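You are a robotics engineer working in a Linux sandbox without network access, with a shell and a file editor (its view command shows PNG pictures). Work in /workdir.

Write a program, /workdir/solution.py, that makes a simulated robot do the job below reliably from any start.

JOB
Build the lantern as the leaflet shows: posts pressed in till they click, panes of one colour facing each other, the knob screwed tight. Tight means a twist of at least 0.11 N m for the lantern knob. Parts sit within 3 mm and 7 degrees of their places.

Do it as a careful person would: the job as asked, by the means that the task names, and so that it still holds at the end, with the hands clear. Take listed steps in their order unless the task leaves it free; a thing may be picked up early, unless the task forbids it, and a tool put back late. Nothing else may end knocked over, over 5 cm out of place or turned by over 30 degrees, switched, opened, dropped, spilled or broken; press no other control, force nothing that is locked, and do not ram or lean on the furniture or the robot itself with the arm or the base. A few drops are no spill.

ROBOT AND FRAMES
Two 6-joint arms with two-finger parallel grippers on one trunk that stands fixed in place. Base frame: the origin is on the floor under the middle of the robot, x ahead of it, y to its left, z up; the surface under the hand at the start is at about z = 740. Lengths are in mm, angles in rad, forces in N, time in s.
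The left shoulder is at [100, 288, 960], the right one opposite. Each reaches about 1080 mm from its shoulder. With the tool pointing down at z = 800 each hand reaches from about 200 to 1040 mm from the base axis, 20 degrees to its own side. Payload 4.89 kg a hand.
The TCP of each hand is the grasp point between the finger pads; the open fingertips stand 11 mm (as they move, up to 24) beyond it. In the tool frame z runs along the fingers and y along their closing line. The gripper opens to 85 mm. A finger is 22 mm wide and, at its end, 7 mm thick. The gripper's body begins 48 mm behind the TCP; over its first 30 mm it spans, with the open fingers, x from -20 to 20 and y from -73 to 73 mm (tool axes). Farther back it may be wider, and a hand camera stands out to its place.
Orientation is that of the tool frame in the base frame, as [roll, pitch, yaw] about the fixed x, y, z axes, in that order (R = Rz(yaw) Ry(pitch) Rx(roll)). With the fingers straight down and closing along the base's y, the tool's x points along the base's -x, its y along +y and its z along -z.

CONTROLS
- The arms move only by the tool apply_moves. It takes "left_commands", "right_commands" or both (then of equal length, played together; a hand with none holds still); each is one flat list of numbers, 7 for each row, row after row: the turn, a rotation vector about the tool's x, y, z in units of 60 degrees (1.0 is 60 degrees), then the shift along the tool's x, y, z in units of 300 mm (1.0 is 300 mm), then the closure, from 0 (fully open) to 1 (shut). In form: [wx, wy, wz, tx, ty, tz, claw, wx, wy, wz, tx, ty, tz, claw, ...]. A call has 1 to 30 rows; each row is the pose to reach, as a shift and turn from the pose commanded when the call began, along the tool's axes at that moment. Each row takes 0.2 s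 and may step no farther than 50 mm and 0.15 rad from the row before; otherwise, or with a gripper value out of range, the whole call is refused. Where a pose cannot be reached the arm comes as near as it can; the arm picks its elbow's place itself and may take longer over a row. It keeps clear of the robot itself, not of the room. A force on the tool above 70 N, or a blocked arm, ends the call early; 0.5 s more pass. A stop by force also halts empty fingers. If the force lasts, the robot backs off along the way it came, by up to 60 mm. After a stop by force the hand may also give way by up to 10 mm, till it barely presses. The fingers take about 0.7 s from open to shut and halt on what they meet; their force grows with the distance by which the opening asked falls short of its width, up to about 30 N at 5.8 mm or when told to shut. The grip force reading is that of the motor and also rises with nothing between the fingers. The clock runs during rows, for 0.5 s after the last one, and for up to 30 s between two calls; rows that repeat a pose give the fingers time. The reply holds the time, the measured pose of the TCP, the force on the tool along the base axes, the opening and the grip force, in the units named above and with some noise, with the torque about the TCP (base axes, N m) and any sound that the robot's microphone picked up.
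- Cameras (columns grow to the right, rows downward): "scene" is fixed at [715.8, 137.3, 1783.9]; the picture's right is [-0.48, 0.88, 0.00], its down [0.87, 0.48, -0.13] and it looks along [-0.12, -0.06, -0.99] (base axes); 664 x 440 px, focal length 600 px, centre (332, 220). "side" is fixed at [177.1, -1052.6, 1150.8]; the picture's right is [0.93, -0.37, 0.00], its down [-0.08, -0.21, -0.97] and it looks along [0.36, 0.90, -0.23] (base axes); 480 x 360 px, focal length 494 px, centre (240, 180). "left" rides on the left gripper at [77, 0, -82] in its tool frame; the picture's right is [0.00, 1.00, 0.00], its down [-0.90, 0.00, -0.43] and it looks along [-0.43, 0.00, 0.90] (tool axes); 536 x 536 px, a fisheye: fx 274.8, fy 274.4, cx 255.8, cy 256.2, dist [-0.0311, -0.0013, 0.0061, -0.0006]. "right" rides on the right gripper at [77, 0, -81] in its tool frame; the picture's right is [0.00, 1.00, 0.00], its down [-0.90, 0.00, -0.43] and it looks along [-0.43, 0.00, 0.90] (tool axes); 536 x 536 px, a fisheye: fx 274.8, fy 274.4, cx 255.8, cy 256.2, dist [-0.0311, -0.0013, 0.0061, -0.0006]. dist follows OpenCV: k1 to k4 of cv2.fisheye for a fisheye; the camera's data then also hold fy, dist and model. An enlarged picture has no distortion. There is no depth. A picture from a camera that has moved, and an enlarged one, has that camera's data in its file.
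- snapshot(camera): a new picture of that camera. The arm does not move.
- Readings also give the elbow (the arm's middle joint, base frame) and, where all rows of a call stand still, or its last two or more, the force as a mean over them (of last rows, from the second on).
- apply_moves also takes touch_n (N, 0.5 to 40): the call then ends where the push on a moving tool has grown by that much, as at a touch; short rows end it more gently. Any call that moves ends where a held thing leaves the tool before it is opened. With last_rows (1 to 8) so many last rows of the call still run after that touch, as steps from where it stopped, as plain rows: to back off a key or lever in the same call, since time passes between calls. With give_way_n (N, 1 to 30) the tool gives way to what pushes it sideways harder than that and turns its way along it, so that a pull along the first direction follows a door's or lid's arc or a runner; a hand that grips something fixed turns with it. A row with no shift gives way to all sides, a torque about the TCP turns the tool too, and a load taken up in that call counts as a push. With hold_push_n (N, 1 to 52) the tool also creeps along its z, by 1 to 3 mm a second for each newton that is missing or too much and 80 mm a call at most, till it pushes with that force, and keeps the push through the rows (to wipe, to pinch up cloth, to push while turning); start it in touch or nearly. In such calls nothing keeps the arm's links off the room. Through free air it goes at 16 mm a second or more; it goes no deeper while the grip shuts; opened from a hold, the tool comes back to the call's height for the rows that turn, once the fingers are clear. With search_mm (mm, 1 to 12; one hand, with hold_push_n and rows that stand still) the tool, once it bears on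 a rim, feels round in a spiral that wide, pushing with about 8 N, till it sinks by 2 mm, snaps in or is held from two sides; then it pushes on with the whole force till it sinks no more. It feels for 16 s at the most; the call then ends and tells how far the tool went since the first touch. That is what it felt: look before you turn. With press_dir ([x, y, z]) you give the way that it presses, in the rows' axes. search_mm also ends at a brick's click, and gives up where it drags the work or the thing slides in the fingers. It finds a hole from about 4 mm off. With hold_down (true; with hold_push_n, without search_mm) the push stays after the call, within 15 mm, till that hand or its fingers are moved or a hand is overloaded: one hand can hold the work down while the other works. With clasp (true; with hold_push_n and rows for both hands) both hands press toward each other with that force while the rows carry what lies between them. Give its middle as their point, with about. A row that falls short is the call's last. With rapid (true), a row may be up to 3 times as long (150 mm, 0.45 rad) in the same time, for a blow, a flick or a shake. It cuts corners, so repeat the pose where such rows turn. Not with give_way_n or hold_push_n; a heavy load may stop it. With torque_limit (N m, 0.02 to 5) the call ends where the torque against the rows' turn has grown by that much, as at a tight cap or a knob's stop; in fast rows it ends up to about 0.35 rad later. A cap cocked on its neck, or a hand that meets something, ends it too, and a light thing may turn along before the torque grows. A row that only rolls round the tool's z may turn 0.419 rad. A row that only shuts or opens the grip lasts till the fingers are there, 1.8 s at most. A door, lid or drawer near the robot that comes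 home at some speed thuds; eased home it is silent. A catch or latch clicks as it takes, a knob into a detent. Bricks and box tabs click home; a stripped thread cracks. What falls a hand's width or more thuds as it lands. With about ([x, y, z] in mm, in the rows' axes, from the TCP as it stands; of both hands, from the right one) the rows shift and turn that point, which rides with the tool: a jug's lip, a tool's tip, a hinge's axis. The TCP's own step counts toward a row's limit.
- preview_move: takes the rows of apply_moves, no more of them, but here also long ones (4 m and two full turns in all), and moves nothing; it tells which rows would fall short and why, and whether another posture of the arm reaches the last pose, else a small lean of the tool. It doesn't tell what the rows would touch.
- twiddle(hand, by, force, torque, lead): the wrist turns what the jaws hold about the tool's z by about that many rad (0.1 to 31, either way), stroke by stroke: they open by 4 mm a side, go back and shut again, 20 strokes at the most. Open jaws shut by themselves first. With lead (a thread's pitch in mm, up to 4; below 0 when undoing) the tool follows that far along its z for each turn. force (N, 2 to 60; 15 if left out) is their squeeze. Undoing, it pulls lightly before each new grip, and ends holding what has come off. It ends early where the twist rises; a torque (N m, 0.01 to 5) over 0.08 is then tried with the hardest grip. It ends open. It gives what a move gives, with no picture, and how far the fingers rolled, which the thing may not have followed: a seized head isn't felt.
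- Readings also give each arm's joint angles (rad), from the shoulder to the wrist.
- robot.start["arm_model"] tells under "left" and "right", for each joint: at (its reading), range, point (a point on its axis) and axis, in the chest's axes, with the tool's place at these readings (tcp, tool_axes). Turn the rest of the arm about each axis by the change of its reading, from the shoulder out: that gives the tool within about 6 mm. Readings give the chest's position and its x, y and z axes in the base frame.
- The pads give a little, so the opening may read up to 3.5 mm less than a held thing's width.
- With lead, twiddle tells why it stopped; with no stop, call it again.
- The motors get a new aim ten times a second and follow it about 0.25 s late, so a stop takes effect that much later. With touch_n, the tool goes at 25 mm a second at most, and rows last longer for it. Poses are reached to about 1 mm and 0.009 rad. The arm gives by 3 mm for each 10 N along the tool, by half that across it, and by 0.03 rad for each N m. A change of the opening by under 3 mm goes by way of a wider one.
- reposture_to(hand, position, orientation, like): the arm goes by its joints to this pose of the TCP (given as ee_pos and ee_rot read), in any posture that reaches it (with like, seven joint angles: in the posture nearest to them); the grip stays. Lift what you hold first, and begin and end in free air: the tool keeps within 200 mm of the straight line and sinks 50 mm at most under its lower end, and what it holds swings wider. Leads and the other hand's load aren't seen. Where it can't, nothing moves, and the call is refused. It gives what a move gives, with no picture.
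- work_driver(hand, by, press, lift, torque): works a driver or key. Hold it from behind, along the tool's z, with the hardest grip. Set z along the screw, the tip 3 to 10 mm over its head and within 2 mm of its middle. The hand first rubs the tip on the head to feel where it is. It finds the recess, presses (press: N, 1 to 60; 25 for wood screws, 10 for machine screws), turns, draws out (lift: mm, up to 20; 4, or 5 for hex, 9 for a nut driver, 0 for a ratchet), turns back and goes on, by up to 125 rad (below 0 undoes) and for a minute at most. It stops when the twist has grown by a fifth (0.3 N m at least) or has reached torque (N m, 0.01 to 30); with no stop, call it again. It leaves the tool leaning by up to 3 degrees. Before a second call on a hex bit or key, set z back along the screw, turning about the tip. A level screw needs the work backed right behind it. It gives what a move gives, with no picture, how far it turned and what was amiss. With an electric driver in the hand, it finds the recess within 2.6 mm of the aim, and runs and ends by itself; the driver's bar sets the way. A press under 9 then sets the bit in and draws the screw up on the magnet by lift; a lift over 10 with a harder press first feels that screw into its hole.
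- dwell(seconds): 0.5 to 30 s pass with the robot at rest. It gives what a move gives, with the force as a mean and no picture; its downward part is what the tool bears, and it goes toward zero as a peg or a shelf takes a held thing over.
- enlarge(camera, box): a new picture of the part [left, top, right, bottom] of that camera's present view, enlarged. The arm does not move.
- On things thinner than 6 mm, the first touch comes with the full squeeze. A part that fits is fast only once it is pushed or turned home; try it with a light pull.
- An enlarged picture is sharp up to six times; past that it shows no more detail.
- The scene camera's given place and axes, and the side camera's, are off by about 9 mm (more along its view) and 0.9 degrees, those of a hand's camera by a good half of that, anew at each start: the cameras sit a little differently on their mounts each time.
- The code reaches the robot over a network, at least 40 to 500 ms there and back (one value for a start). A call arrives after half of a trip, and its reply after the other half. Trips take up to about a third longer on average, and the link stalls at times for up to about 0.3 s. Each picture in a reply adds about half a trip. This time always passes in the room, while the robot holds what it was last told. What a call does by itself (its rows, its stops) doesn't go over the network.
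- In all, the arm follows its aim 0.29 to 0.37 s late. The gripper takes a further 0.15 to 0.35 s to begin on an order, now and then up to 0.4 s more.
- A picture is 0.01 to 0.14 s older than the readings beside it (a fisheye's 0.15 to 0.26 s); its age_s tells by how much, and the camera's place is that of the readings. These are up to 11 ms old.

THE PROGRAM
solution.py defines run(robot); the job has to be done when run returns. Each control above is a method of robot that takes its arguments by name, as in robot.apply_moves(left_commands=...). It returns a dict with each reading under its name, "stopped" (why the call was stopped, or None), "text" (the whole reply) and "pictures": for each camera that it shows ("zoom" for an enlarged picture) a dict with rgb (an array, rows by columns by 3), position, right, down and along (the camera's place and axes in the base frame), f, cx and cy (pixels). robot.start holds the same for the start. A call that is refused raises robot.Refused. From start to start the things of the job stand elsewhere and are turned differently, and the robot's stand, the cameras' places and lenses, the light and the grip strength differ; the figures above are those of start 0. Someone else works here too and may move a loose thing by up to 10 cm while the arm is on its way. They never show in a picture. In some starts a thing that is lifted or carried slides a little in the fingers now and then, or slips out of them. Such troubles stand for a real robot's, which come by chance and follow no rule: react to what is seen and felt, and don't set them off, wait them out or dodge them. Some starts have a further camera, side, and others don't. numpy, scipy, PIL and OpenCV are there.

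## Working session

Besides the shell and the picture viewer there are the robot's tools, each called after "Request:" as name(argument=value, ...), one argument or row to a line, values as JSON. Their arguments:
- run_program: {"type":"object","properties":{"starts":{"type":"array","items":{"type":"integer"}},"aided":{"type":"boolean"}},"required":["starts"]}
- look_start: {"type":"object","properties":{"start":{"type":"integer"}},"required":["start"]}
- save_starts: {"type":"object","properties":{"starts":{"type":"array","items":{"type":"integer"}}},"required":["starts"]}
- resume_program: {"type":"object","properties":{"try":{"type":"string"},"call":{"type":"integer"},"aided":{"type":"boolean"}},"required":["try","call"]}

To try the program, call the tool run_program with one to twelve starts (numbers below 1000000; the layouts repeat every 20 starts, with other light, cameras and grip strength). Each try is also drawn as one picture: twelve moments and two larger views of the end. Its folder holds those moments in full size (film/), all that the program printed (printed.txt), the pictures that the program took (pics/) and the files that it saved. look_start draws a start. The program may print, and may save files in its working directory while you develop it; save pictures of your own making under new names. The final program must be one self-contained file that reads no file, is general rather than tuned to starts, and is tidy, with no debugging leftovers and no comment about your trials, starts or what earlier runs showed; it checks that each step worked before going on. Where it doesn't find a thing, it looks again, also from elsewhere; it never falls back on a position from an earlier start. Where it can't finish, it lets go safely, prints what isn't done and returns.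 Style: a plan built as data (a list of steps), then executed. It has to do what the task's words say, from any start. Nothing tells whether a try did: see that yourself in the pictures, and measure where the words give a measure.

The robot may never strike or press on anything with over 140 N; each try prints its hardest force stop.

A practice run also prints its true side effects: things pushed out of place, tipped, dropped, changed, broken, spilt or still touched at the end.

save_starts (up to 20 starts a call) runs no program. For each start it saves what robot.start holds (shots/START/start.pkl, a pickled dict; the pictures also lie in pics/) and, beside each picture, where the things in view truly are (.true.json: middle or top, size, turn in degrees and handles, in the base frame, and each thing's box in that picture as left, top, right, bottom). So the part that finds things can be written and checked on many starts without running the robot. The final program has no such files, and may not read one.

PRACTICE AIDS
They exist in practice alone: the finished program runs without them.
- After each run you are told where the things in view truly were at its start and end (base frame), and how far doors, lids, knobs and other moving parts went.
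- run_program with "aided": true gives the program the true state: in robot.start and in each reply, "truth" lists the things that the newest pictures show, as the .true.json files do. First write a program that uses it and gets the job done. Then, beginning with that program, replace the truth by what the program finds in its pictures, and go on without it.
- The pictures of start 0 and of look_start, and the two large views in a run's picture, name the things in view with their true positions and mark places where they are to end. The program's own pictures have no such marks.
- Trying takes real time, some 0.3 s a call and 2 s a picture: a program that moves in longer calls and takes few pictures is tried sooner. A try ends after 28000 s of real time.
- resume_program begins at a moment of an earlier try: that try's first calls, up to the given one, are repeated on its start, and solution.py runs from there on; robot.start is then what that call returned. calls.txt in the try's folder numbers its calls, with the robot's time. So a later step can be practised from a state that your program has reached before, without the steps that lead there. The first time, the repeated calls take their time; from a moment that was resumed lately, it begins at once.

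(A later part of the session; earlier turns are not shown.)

Request:
run_program(
  starts=[120,121,122,123,124,125,126,127,128,129,130,131],
)

```text
start 120: the program ran to its end; ended at 707 s after 356 calls; force stops 0; side effects: none; picture: runs/041_start120/film.png
truly, at the start (base frame, mm): lantern base middle [663.0, 15.0, 755.0], turned -5.0 degrees; candle dish middle [485.0, 212.0, 748.0], turned -102.0 degrees; beeswax candle middle [478.0, 70.0, 769.0], turned -143.0 degrees; orange pane middle [602.0, 303.0, 794.0], turned -77.0 degrees; orange pane middle [691.0, 324.0, 794.0], turned -77.0 degrees; green pane middle [646.0, 314.0, 794.0], turned -77.0 degrees; green pane middle [736.0, 335.0, 794.0], turned -77.0 degrees; lantern frame middle [648.0, -160.0, 746.0], turned -25.0 degrees; lantern hood middle [482.0, -75.0, 769.0], turned 62.0 degrees; lantern post middle [612.0, 152.0, 806.0], turned -82.0 degrees; lantern post middle [658.0, 158.0, 806.0], turned -82.0 degrees; lantern post middle [703.0, 165.0, 806.0], turned -82.0 degrees; lantern post middle [749.0, 171.0, 806.0], turned -82.0 degrees; lantern knob middle [731.0, -291.0, 754.0], turned 136.0 degrees; pane holder middle [669.0, 319.0, 752.0], turned 13.0 degrees; carousel vane middle [538.0, -373.0, 763.0], turned 90.0 degrees
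truly, at the end (base frame, mm): lantern base middle [663.0, 16.0, 755.0], turned -5.0 degrees; candle dish middle [663.0, 16.0, 774.0], turned -87.0 degrees; beeswax candle middle [662.0, 16.0, 799.0], turned -129.0 degrees; orange pane middle [711.0, 11.0, 815.0], turned -95.0 degrees; orange pane middle [615.0, 21.0, 815.0], turned -95.0 degrees; green pane middle [658.0, -32.0, 815.0], turned -5.0 degrees; green pane middle [667.0, 63.0, 815.0], turned -5.0 degrees; lantern frame middle [663.0, 16.0, 873.0], turned -96.0 degrees; lantern hood middle [663.0, 16.0, 900.0], turned 83.0 degrees; lantern post middle [706.0, -37.0, 816.0], turned -96.0 degrees; lantern post middle [716.0, 59.0, 816.0], turned -96.0 degrees; lantern post middle [611.0, -28.0, 816.0], turned -95.0 degrees; lantern post middle [620.0, 68.0, 816.0], turned -95.0 degrees; lantern knob middle [663.0, 16.0, 933.0], turned 173.0 degrees; carousel vane middle [538.0, -373.0, 763.0], turned 90.0 degrees; carousel vane middle [586.0, -373.0, 763.0], turned 90.0 degrees
The knob is tight at 0.16 N m.
The lantern is built.

start 121: the program ran to its end; ended at 750 s after 364 calls; force stops 0; side effects: none; picture: runs/041_start121/film.png
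truly, at the start (base frame, mm): lantern base middle [598.0, 111.0, 755.0], turned 77.0 degrees; candle dish middle [741.0, 114.0, 748.0], turned 38.0 degrees; beeswax candle middle [466.0, 155.0, 769.0], turned -125.0 degrees; orange pane middle [545.0, 396.0, 794.0], turned -104.0 degrees; orange pane middle [634.0, 374.0, 794.0], turned -104.0 degrees; green pane middle [589.0, 385.0, 794.0], turned -104.0 degrees; green pane middle [679.0, 363.0, 794.0], turned -104.0 degrees; lantern frame middle [751.0, -125.0, 746.0], turned 69.0 degrees; lantern hood middle [496.0, -81.0, 769.0], turned -120.0 degrees; lantern post middle [508.0, 257.0, 806.0], turned -99.0 degrees; lantern post middle [554.0, 250.0, 806.0], turned -99.0 degrees; lantern post middle [599.0, 242.0, 806.0], turned -99.0 degrees; lantern post middle [645.0, 235.0, 806.0], turned -99.0 degrees; lantern knob middle [486.0, -216.0, 754.0], turned -50.0 degrees; carousel vane middle [538.0, -323.0, 763.0], turned 90.0 degrees; carousel vane middle [586.0, -323.0, 763.0], turned 90.0 degrees
truly, at the end (base frame, mm): lantern base middle [598.0, 111.0, 755.0], turned 76.0 degrees; candle dish middle [598.0, 111.0, 774.0], turned 24.0 degrees; beeswax candle middle [597.0, 111.0, 799.0], turned -118.0 degrees; orange pane middle [551.0, 122.0, 815.0], turned -104.0 degrees; orange pane middle [645.0, 99.0, 815.0], turned -103.0 degrees; green pane middle [586.0, 64.0, 815.0], turned 166.0 degrees; green pane middle [609.0, 158.0, 815.0], turned 166.0 degrees; lantern frame middle [598.0, 111.0, 873.0], turned 76.0 degrees; lantern hood middle [598.0, 111.0, 900.0], turned -106.0 degrees; lantern post middle [633.0, 53.0, 816.0], turned -104.0 degrees; lantern post middle [656.0, 146.0, 816.0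], turned -104.0 degrees; lantern post middle [540.0, 75.0, 816.0], turned -104.0 degrees; lantern post middle [563.0, 169.0, 816.0], turned -104.0 degrees; lantern knob middle [598.0, 111.0, 933.0], turned -86.0 degrees; carousel vane middle [538.0, -323.0, 763.0], turned 90.0 degrees; carousel vane middle [586.0, -323.0, 763.0], turned 90.0 degrees
The knob is tight at 0.25 N m.
The lantern is built.

start 122: the program ran to its end; ended at 1574 s after 943 calls; force stops 0; side effects: none; picture: runs/041_start122/film.png
truly, at the start (base frame, mm): lantern base middle [668.0, 35.0, 755.0], turned -81.0 degrees; candle dish middle [804.0, 66.0, 748.0], turned 45.0 degrees; beeswax candle middle [515.0, 170.0, 769.0], turned 65.0 degrees; orange pane middle [610.0, 309.0, 794.0], turned -74.0 degrees; orange pane middle [699.0, 335.0, 794.0], turned -74.0 degrees; green pane middle [654.0, 322.0, 794.0], turned -74.0 degrees; green pane middle [743.0, 348.0, 794.0], turned -74.0 degrees; lantern frame middle [752.0, -195.0, 746.0], turned -116.0 degrees; lantern hood middle [537.0, -122.0, 769.0], turned 86.0 degrees; lantern post middle [664.0, 163.0, 806.0], turned -96.0 degrees; lantern post middle [710.0, 159.0, 806.0], turned -96.0 degrees; lantern post middle [756.0, 154.0, 806.0], turned -96.0 degrees; lantern post middle [801.0, 149.0, 806.0], turned -96.0 degrees; lantern knob middle [557.0, 33.0, 754.0], turned -3.0 degrees; pane holder middle [677.0, 329.0, 752.0], turned 16.0 degrees; post holder middle [733.0, 156.0, 748.0], turned -6.0 degrees
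truly, at the end (base frame, mm): lantern base middle [671.0, 60.0, 755.0], turned -91.0 degrees; candle dish middle [670.0, 60.0, 774.0], turned 3.0 degrees; beeswax candle middle [669.0, 60.0, 799.0], turned 67.0 degrees; orange pane middle [719.0, 60.0, 815.0], turned -91.0 degrees; orange pane middle [623.0, 60.0, 815.0], turned -90.0 degrees; green pane middle [671.0, 12.0, 815.0], turned -1.0 degrees; green pane middle [671.0, 108.0, 815.0], turned -1.0 degrees; lantern frame middle [751.0, -207.0, 746.0], turned -117.0 degrees; lantern hood middle [537.0, -122.0, 769.0], turned 86.0 degrees; lantern post middle [718.0, 11.0, 816.0], turned -91.0 degrees; lantern post middle [719.0, 107.0, 816.0], turned -91.0 degrees; lantern post middle [622.0, 12.0, 816.0], turned -91.0 degrees; lantern post middle [623.0, 108.0, 816.0], turned -90.0 degrees; lantern knob middle [484.0, 30.0, 754.0], turned -3.0 degrees; carousel vane middle [538.0, -373.0, 763.0], turned 90.0 degrees; carousel vane middle [586.0, -373.0, 763.0], turned 90.0 degrees
stand the candle in the dish: the candle is not between the fingers
lay the frame on the posts: the frame does not go into its place
lay the frame on the posts: the frame does not go into its place
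lay the frame on the posts: the frame does not go into its place
lay the frame on the posts: the frame does not go into its place
Not done: lay the frame on the posts; set the hood into the frame; screw the knob tight

start 123: the program ran to its end; ended at 891 s after 363 calls; force stops 0; side effects: none; picture: runs/041_start123/film.png
truly, at the start (base frame, mm): lantern base middle [729.0, 74.0, 755.0], turned 25.0 degrees; candle dish middle [564.0, 122.0, 748.0], turned -12.0 degrees; beeswax candle middle [484.0, 169.0, 769.0], turned 112.0 degrees; orange pane middle [597.0, 326.0, 794.0], turned -54.0 degrees; orange pane middle [672.0, 380.0, 794.0], turned -54.0 degrees; green pane middle [634.0, 353.0, 794.0], turned -54.0 degrees; green pane middle [709.0, 406.0, 794.0], turned -54.0 degrees; lantern frame middle [669.0, -185.0, 746.0], turned 98.0 degrees; lantern hood middle [496.0, -24.0, 769.0], turned -15.0 degrees; lantern post middle [599.0, 234.0, 806.0], turned -90.0 degrees; lantern post middle [645.0, 234.0, 806.0], turned -90.0 degrees; lantern post middle [691.0, 234.0, 806.0], turned -90.0 degrees; lantern post middle [737.0, 234.0, 806.0], turned -90.0 degrees; lantern knob middle [497.0, -178.0, 754.0], turned 142.0 degrees; pane holder middle [653.0, 366.0, 752.0], turned 36.0 degrees; carousel vane middle [538.0, -323.0, 763.0], turned 90.0 degrees
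truly, at the end (base frame, mm): lantern base middle [730.0, 73.0, 755.0], turned 23.0 degrees; candle dish middle [730.0, 73.0, 774.0], turned 31.0 degrees; beeswax candle middle [730.0, 72.0, 799.0], turned 155.0 degrees; orange pane middle [774.0, 92.0, 815.0], turned -67.0 degrees; orange pane middle [686.0, 55.0, 815.0], turned -67.0 degrees; green pane middle [749.0, 29.0, 815.0], turned 24.0 degrees; green pane middle [712.0, 117.0, 815.0], turned 23.0 degrees; lantern frame middle [730.0, 74.0, 873.0], turned -157.0 degrees; lantern hood middle [730.0, 74.0, 900.0], turned 22.0 degrees; lantern post middle [793.0, 48.0, 816.0], turned -67.0 degrees; lantern post middle [755.0, 136.0, 816.0], turned -67.0 degrees; lantern post middle [705.0, 10.0, 816.0], turned -67.0 degrees; lantern post middle [667.0, 99.0, 816.0], turned -67.0 degrees; lantern knob middle [730.0, 74.0, 933.0], turned -172.0 degrees; carousel vane middle [538.0, -323.0, 763.0], turned 90.0 degrees; carousel vane middle [586.0, -323.0, 763.0], turned 90.0 degrees
The knob is tight at 0.16 N m.
The lantern is built.

start 124: the program ran to its end; ended at 719 s after 331 calls; force stops 0; side effects: none; picture: runs/041_start124/film.png
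truly, at the start (base frame, mm): lantern base middle [690.0, -14.0, 755.0], turned 24.0 degrees; candle dish middle [462.0, 166.0, 748.0], turned -145.0 degrees; beeswax candle middle [445.0, -170.0, 769.0], turned 143.0 degrees; orange pane middle [566.0, 220.0, 794.0], turned -53.0 degrees; orange pane middle [640.0, 276.0, 794.0], turned -53.0 degrees; green pane middle [603.0, 248.0, 794.0], turned -53.0 degrees; green pane middle [677.0, 303.0, 794.0], turned -53.0 degrees; lantern frame middle [719.0, -234.0, 746.0], turned 85.0 degrees; lantern hood middle [561.0, -196.0, 769.0], turned 53.0 degrees; lantern post middle [549.0, 125.0, 806.0], turned -90.0 degrees; lantern post middle [595.0, 125.0, 806.0], turned -90.0 degrees; lantern post middle [641.0, 125.0, 806.0], turned -90.0 degrees; lantern post middle [687.0, 125.0, 806.0], turned -90.0 degrees; lantern knob middle [466.0, 50.0, 754.0], turned -153.0 degrees; pane holder middle [621.0, 262.0, 752.0], turned 37.0 degrees; post holder middle [618.0, 125.0, 748.0], turned 0.0 degrees
truly, at the end (base frame, mm): lantern base middle [690.0, -14.0, 755.0], turned 24.0 degrees; candle dish middle [689.0, -14.0, 774.0], turned -101.0 degrees; beeswax candle middle [689.0, -15.0, 799.0], turned -172.0 degrees; orange pane middle [734.0, 6.0, 815.0], turned -66.0 degrees; orange pane middle [647.0, -34.0, 815.0], turned -66.0 degrees; green pane middle [710.0, -58.0, 815.0], turned 24.0 degrees; green pane middle [670.0, 29.0, 815.0], turned 24.0 degrees; lantern frame middle [690.0, -14.0, 873.0], turned 113.0 degrees; lantern hood middle [690.0, -14.0, 900.0], turned 22.0 degrees; lantern post middle [753.0, -38.0, 816.0], turned -66.0 degrees; lantern post middle [714.0, 49.0, 816.0], turned -66.0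 degrees; lantern post middle [665.0, -77.0, 816.0], turned -66.0 degrees; lantern post middle [626.0, 10.0, 816.0], turned 24.0 degrees; lantern knob middle [690.0, -14.0, 933.0], turned -146.0 degrees; carousel vane middle [488.0, -423.0, 763.0], turned 90.0 degrees; carousel vane middle [536.0, -423.0, 763.0], turned 90.0 degrees
The knob is tight at 0.16 N m.
The lantern is built.

start 125: the program ran to its end; ended at 825 s after 382 calls; force stops 0; side effects: none; picture: runs/041_start125/film.png
truly, at the start (base frame, mm): lantern base middle [627.0, 36.0, 755.0], turned 56.0 degrees; candle dish middle [385.0, 124.0, 748.0], turned -89.0 degrees; beeswax candle middle [407.0, -282.0, 769.0], turned -101.0 degrees; orange pane middle [383.0, 317.0, 794.0], turned -90.0 degrees; orange pane middle [475.0, 318.0, 794.0], turned -90.0 degrees; green pane middle [429.0, 318.0, 794.0], turned -90.0 degrees; green pane middle [521.0, 318.0, 794.0], turned -90.0 degrees; lantern frame middle [632.0, -232.0, 746.0], turned 87.0 degrees; lantern hood middle [476.0, -128.0, 769.0], turned -121.0 degrees; lantern post middle [551.0, 201.0, 806.0], turned -97.0 degrees; lantern post middle [597.0, 195.0, 806.0], turned -97.0 degrees; lantern post middle [643.0, 190.0, 806.0], turned -97.0 degrees; lantern post middle [688.0, 184.0, 806.0], turned -97.0 degrees; lantern knob middle [575.0, -99.0, 754.0], turned -33.0 degrees; lantern leaflet middle [876.0, -28.0, 873.0], turned -90.0 degrees; post holder middle [620.0, 193.0, 748.0], turned -7.0 degrees
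truly, at the end (base frame, mm): lantern base middle [626.0, 38.0, 755.0], turned 56.0 degrees; candle dish middle [626.0, 38.0, 774.0], turned -112.0 degrees; beeswax candle middle [625.0, 37.0, 799.0], turned -45.0 degrees; orange pane middle [586.0, 64.0, 815.0], turned 56.0 degrees; orange pane middle [666.0, 11.0, 815.0], turned 56.0 degrees; green pane middle [599.0, -2.0, 815.0], turned -34.0 degrees; green pane middle [652.0, 78.0, 815.0], turned -34.0 degrees; lantern frame middle [626.0, 38.0, 873.0], turned 145.0 degrees; lantern hood middle [626.0, 38.0, 900.0], turned -126.0 degrees; lantern post middle [639.0, -29.0, 816.0], turned -124.0 degrees; lantern post middle [693.0, 51.0, 816.0], turned -124.0 degrees; lantern post middle [559.0, 24.0, 816.0], turned -124.0 degrees; lantern post middle [613.0, 104.0, 816.0], turned -124.0 degrees; lantern knob middle [626.0, 38.0, 933.0], turned -89.0 degrees; carousel vane middle [486.0, -373.0, 763.0], turned 90.0 degrees; carousel vane middle [438.0, -373.0, 763.0], turned 90.0 degrees
set the dish into the ring: the fingers met something on the way to the dish
The knob is tight at 0.25 N m.
The lantern is built.

start 126: the program ran to its end; ended at 1033 s after 523 calls; force stops 0; side effects: none; picture: runs/041_start126/film.png
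truly, at the start (base frame, mm): lantern base middle [654.0, -55.0, 755.0], turned -177.0 degrees; candle dish middle [595.0, -212.0, 748.0], turned -81.0 degrees; beeswax candle middle [380.0, 206.0, 769.0], turned -133.0 degrees; orange pane middle [515.0, 229.0, 794.0], turned -87.0 degrees; orange pane middle [607.0, 234.0, 794.0], turned -87.0 degrees; green pane middle [561.0, 232.0, 794.0], turned -87.0 degrees; green pane middle [652.0, 237.0, 794.0], turned -87.0 degrees; lantern frame middle [496.0, -28.0, 746.0], turned -172.0 degrees; lantern hood middle [455.0, -202.0, 769.0], turned 118.0 degrees; lantern post middle [403.0, 108.0, 806.0], turned -80.0 degrees; lantern post middle [448.0, 116.0, 806.0], turned -80.0 degrees; lantern post middle [494.0, 123.0, 806.0], turned -80.0 degrees; lantern post middle [539.0, 131.0, 806.0], turned -80.0 degrees; lantern knob middle [341.0, -281.0, 754.0], turned -68.0 degrees; pane holder middle [584.0, 233.0, 752.0], turned 3.0 degrees; post holder middle [471.0, 119.0, 748.0], turned 10.0 degrees
truly, at the end (base frame, mm): lantern base middle [655.0, -49.0, 755.0], turned -178.0 degrees; candle dish middle [655.0, -48.0, 774.0], turned -79.0 degrees; beeswax candle middle [655.0, -49.0, 799.0], turned -151.0 degrees; orange pane middle [703.0, -47.0, 815.0], turned -88.0 degrees; orange pane middle [608.0, -50.0, 815.0], turned -88.0 degrees; green pane middle [656.0, -96.0, 815.0], turned 2.0 degrees; green pane middle [653.0, -1.0, 815.0], turned 2.0 degrees; lantern frame middle [655.0, -48.0, 873.0], turned -179.0 degrees; lantern hood middle [655.0, -48.0, 900.0], turned 90.0 degrees; lantern post middle [705.0, -95.0, 816.0], turned -88.0 degrees; lantern post middle [702.0, 1.0, 816.0], turned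 -88.0 degrees; lantern post middle [609.0, -98.0, 816.0], turned -88.0 degrees; lantern post middle [606.0, -2.0, 816.0], turned -178.0 degrees; lantern knob middle [655.0, -48.0, 933.0], turned -83.0 degrees; carousel vane middle [486.0, -423.0, 763.0], turned 90.0 degrees; carousel vane middle [438.0, -423.0, 763.0], turned 90.0 degrees
lay the frame on the posts: the frame does not go into its place
The knob is tight at 0.19 N m.
The lantern is built.

start 127: the program ran to its end; ended at 713 s after 361 calls; force stops 0; side effects: none; picture: runs/041_start127/film.png
truly, at the start (base frame, mm): lantern base middle [339.0, 250.0, 755.0], turned 96.0 degrees; candle dish middle [530.0, -56.0, 748.0], turned 59.0 degrees; beeswax candle middle [374.0, -62.0, 769.0], turned -47.0 degrees; orange pane middle [476.0, 218.0, 794.0], turned -80.0 degrees; orange pane middle [566.0, 235.0, 794.0], turned -80.0 degrees; green pane middle [521.0, 227.0, 794.0], turned -80.0 degrees; green pane middle [611.0, 243.0, 794.0], turned -80.0 degrees; lantern frame middle [617.0, -223.0, 746.0], turned 166.0 degrees; lantern hood middle [367.0, -174.0, 769.0], turned -61.0 degrees; lantern post middle [505.0, 70.0, 806.0], turned -74.0 degrees; lantern post middle [549.0, 83.0, 806.0], turned -74.0 degrees; lantern post middle [593.0, 96.0, 806.0], turned -74.0 degrees; lantern post middle [637.0, 109.0, 806.0], turned -74.0 degrees; lantern knob middle [477.0, -248.0, 754.0], turned 29.0 degrees; post holder middle [571.0, 90.0, 748.0], turned 16.0 degrees; lantern leaflet middle [831.0, -8.0, 873.0], turned -89.0 degrees
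truly, at the end (base frame, mm): lantern base middle [337.0, 250.0, 755.0], turned 97.0 degrees; candle dish middle [337.0, 251.0, 774.0], turned 86.0 degrees; beeswax candle middle [338.0, 250.0, 799.0], turned 20.0 degrees; orange pane middle [385.0, 256.0, 815.0], turned -83.0 degrees; orange pane middle [290.0, 244.0, 815.0], turned -83.0 degrees; green pane middle [343.0, 202.0, 815.0], turned 7.0 degrees; green pane middle [331.0, 298.0, 815.0], turned 7.0 degrees; lantern frame middle [337.0, 251.0, 873.0], turned -173.0 degrees; lantern hood middle [337.0, 251.0, 900.0], turned 5.0 degrees; lantern post middle [391.0, 209.0, 816.0], turned -83.0 degrees; lantern post middle [379.0, 304.0, 816.0], turned -82.0 degrees; lantern post middle [296.0, 197.0, 816.0], turned -83.0 degrees; lantern post middle [284.0, 292.0, 816.0], turned -83.0 degrees; lantern knob middle [337.0, 251.0, 933.0], turned 55.0 degrees; carousel vane middle [484.0, -423.0, 763.0], turned 90.0 degrees; carousel vane middle [436.0, -423.0, 763.0], turned 90.0 degrees
The knob is tight at 0.26 N m.
The lantern is built.

start 128: the program ran to its end; ended at 817 s after 349 calls; force stops 0; side effects: none; picture: runs/041_start128/film.png
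truly, at the start (base frame, mm): lantern base middle [633.0, 23.0, 755.0], turned 103.0 degrees; candle dish middle [590.0, -157.0, 748.0], turned 99.0 degrees; beeswax candle middle [767.0, 122.0, 769.0], turned 135.0 degrees; orange pane middle [527.0, 274.0, 794.0], turned -85.0 degrees; orange pane middle [619.0, 282.0, 794.0], turned -85.0 degrees; green pane middle [573.0, 278.0, 794.0], turned -85.0 degrees; green pane middle [665.0, 286.0, 794.0], turned -85.0 degrees; lantern frame middle [730.0, -187.0, 746.0], turned 147.0 degrees; lantern hood middle [487.0, -43.0, 769.0], turned -12.0 degrees; lantern post middle [556.0, 175.0, 806.0], turned -99.0 degrees; lantern post middle [601.0, 168.0, 806.0], turned -99.0 degrees; lantern post middle [647.0, 161.0, 806.0], turned -99.0 degrees; lantern post middle [692.0, 154.0, 806.0], turned -99.0 degrees; lantern knob middle [467.0, -247.0, 754.0], turned 10.0 degrees; pane holder middle [596.0, 280.0, 752.0], turned 5.0 degrees; post holder middle [624.0, 165.0, 748.0], turned -9.0 degrees
truly, at the end (base frame, mm): lantern base middle [634.0, 23.0, 755.0], turned 103.0 degrees; candle dish middle [633.0, 23.0, 774.0], turned 91.0 degrees; beeswax candle middle [633.0, 22.0, 799.0], turned 128.0 degrees; orange pane middle [586.0, 13.0, 815.0], turned -77.0 degrees; orange pane middle [681.0, 33.0, 815.0], turned -77.0 degrees; green pane middle [644.0, -24.0, 815.0], turned 13.0 degrees; green pane middle [623.0, 70.0, 815.0], turned 13.0 degrees; lantern frame middle [633.0, 24.0, 873.0], turned -167.0 degrees; lantern hood middle [633.0, 24.0, 900.0], turned 12.0 degrees; lantern post middle [691.0, -13.0, 816.0], turned -77.0 degrees; lantern post middle [670.0, 81.0, 816.0], turned -167.0 degrees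; lantern post middle [598.0, -34.0, 816.0], turned -77.0 degrees; lantern post middle [576.0, 59.0, 816.0], turned 13.0 degrees; lantern knob middle [633.0, 24.0, 933.0], turned 28.0 degrees; carousel vane middle [538.0, -373.0, 763.0], turned 90.0 degrees; carousel vane middle [586.0, -373.0, 763.0], turned 90.0 degrees
The knob is tight at 0.16 N m.
The lantern is built.

start 129: the program ran to its end; ended at 766 s after 364 calls; force stops 0; side effects: none; picture: runs/041_start129/film.png
truly, at the start (base frame, mm): lantern base middle [511.0, 41.0, 755.0], turned -81.0 degrees; candle dish middle [693.0, 220.0, 748.0], turned 28.0 degrees; beeswax candle middle [454.0, -193.0, 769.0], turned 118.0 degrees; orange pane middle [421.0, 316.0, 794.0], turned -86.0 degrees; orange pane middle [513.0, 322.0, 794.0], turned -86.0 degrees; green pane middle [467.0, 319.0, 794.0], turned -86.0 degrees; green pane middle [559.0, 325.0, 794.0], turned -86.0 degrees; lantern frame middle [603.0, -191.0, 746.0], turned 119.0 degrees; lantern hood middle [665.0, 109.0, 769.0], turned -75.0 degrees; lantern post middle [373.0, 157.0, 806.0], turned -88.0 degrees; lantern post middle [419.0, 158.0, 806.0], turned -88.0 degrees; lantern post middle [465.0, 159.0, 806.0], turned -88.0 degrees; lantern post middle [511.0, 161.0, 806.0], turned -88.0 degrees; lantern knob middle [682.0, 13.0, 754.0], turned -74.0 degrees; post holder middle [442.0, 159.0, 748.0], turned 2.0 degrees; lantern leaflet middle [879.0, 94.0, 873.0], turned -89.0 degrees
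truly, at the end (base frame, mm): lantern base middle [511.0, 41.0, 755.0], turned -81.0 degrees; candle dish middle [511.0, 41.0, 774.0], turned 41.0 degrees; beeswax candle middle [510.0, 41.0, 799.0], turned 107.0 degrees; orange pane middle [558.0, 48.0, 815.0], turned -81.0 degrees; orange pane middle [464.0, 33.0, 815.0], turned -81.0 degrees; green pane middle [518.0, -7.0, 815.0], turned 9.0 degrees; green pane middle [503.0, 88.0, 815.0], turned 9.0 degrees; lantern frame middle [511.0, 41.0, 873.0], turned 98.0 degrees; lantern hood middle [511.0, 41.0, 900.0], turned 7.0 degrees; lantern post middle [565.0, 1.0, 816.0], turned -81.0 degrees; lantern post middle [551.0, 96.0, 816.0], turned -172.0 degrees; lantern post middle [471.0, -14.0, 816.0], turned -82.0 degrees; lantern post middle [456.0, 81.0, 816.0], turned 9.0 degrees; lantern knob middle [511.0, 41.0, 933.0], turned -23.0 degrees; carousel vane middle [486.0, -373.0, 763.0], turned 90.0 degrees; carousel vane middle [438.0, -373.0, 763.0], turned 90.0 degrees
set the dish into the ring: the dish is not between the fingers
The knob is tight at 0.17 N m.
The lantern is built.

start 130: the program ran to its end; ended at 772 s after 375 calls; force stops 0; side effects: none; picture: runs/041_start130/film.png
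truly, at the start (base frame, mm): lantern base middle [571.0, -90.0, 755.0], turned -83.0 degrees; candle dish middle [407.0, -37.0, 748.0], turned 64.0 degrees; beeswax candle middle [418.0, -141.0, 769.0], turned -94.0 degrees; orange pane middle [537.0, 231.0, 794.0], turned -102.0 degrees; orange pane middle [627.0, 212.0, 794.0], turned -102.0 degrees; green pane middle [582.0, 222.0, 794.0], turned -102.0 degrees; green pane middle [672.0, 203.0, 794.0], turned -102.0 degrees; lantern frame middle [692.0, -301.0, 746.0], turned 88.0 degrees; lantern hood middle [525.0, -295.0, 769.0], turned -97.0 degrees; lantern post middle [543.0, 97.0, 806.0], turned -90.0 degrees; lantern post middle [589.0, 96.0, 806.0], turned -90.0 degrees; lantern post middle [635.0, 96.0, 806.0], turned -90.0 degrees; lantern post middle [681.0, 96.0, 806.0], turned -90.0 degrees; lantern knob middle [766.0, -11.0, 754.0], turned -146.0 degrees; pane holder middle [605.0, 217.0, 752.0], turned -12.0 degrees; post holder middle [612.0, 96.0, 748.0], turned 0.0 degrees
truly, at the end (base frame, mm): lantern base middle [571.0, -89.0, 755.0], turned -83.0 degrees; candle dish middle [571.0, -89.0, 774.0], turned 51.0 degrees; beeswax candle middle [570.0, -90.0, 799.0], turned -108.0 degrees; orange pane middle [523.0, -95.0, 815.0], turned 97.0 degrees; orange pane middle [619.0, -83.0, 815.0], turned 97.0 degrees; green pane middle [576.0, -137.0, 815.0], turned -173.0 degrees; green pane middle [565.0, -42.0, 815.0], turned -173.0 degrees; lantern frame middle [571.0, -89.0, 873.0], turned 97.0 degrees; lantern hood middle [571.0, -89.0, 900.0], turned -84.0 degrees; lantern post middle [624.0, -131.0, 816.0], turned -83.0 degrees; lantern post middle [613.0, -36.0, 816.0], turned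 -83.0 degrees; lantern post middle [529.0, -143.0, 816.0], turned -83.0 degrees; lantern post middle [517.0, -48.0, 816.0], turned -83.0 degrees; lantern knob middle [571.0, -89.0, 933.0], turned -160.0 degrees; carousel vane middle [488.0, -473.0, 763.0], turned 90.0 degrees; carousel vane middle [536.0, -473.0, 763.0], turned 90.0 degrees
The knob is tight at 0.19 N m.
The lantern is built.

start 131: the program ran to its end; ended at 1374 s after 629 calls; force stops 0; side effects: none; picture: runs/041_start131/film.png
truly, at the start (base frame, mm): lantern base middle [653.0, 43.0, 755.0], turned 1.0 degrees; candle dish middle [534.0, -1.0, 748.0], turned -27.0 degrees; beeswax candle middle [411.0, -257.0, 769.0], turned 57.0 degrees; orange pane middle [606.0, 281.0, 794.0], turned -67.0 degrees; orange pane middle [690.0, 318.0, 794.0], turned -67.0 degrees; green pane middle [648.0, 300.0, 794.0], turned -67.0 degrees; green pane middle [733.0, 336.0, 794.0], turned -67.0 degrees; lantern frame middle [695.0, -189.0, 746.0], turned -175.0 degrees; lantern hood middle [457.0, 138.0, 769.0], turned -36.0 degrees; lantern post middle [563.0, 176.0, 806.0], turned -90.0 degrees; lantern post middle [609.0, 175.0, 806.0], turned -90.0 degrees; lantern post middle [655.0, 175.0, 806.0], turned -90.0 degrees; lantern post middle [701.0, 175.0, 806.0], turned -90.0 degrees; lantern knob middle [397.0, -82.0, 754.0], turned 140.0 degrees; pane holder middle [669.0, 309.0, 752.0], turned 23.0 degrees; post holder middle [632.0, 175.0, 748.0], turned 0.0 degrees
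truly, at the end (base frame, mm): lantern base middle [658.0, 51.0, 755.0], turned 2.0 degrees; candle dish middle [658.0, 51.0, 774.0], turned -7.0 degrees; beeswax candle middle [658.0, 51.0, 799.0], turned 38.0 degrees; orange pane middle [706.0, 52.0, 815.0], turned -88.0 degrees; orange pane middle [610.0, 50.0, 815.0], turned -88.0 degrees; green pane middle [659.0, 3.0, 815.0], turned 2.0 degrees; green pane middle [656.0, 98.0, 815.0], turned 2.0 degrees; lantern frame middle [658.0, 51.0, 873.0], turned -179.0 degrees; lantern hood middle [658.0, 51.0, 900.0], turned 0.0 degrees; lantern post middle [707.0, 4.0, 816.0], turned -89.0 degrees; lantern post middle [705.0, 100.0, 816.0], turned -88.0 degrees; lantern post middle [611.0, 1.0, 816.0], turned -88.0 degrees; lantern post middle [609.0, 97.0, 816.0], turned -89.0 degrees; lantern knob middle [658.0, 51.0, 933.0], turned 160.0 degrees; carousel vane middle [488.0, -373.0, 763.0], turned 90.0 degrees; carousel vane middle [536.0, -373.0, 763.0], turned 90.0 degrees
lay the frame on the posts: the frame does not go into its place
lay the frame on the posts: the frame does not go into its place
The knob is tight at 0.17 N m.
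The lantern is built.
```

```bash
cd /workdir && cmp solution.py keep/final_041.py && cat runs/041_start122/printed.txt && ls runs/041_start122/ && ls runs/041_start122/pics | wc -l && wc -l src/*.py && sed -n 1,5p runs/041_start122/calls.txt
```

```text
stand the candle in the dish: the candle is not between the fingers
lay the frame on the posts: the frame does not go into its place
lay the frame on the posts: the frame does not go into its place
lay the frame on the posts: the frame does not go into its place
lay the frame on the posts: the frame does not go into its place
Not done: lay the frame on the posts; set the hood into the frame; screw the knob tight
calls.txt
film
film.png
pics
printed.txt
solution.py
744
  131 src/a_geometry.py
  224 src/b_models.py
  217 src/c_vision.py
  182 src/d_hand.py
  517 src/e_builder.py
  269 src/f_rescue.py
   56 src/g_plan.py
 1596 total
1 1.6 s apply_moves
2 4.2 s apply_moves
3 4.3 s snapshot
4 4.6 s snapshot
5 8.5 s apply_moves
```

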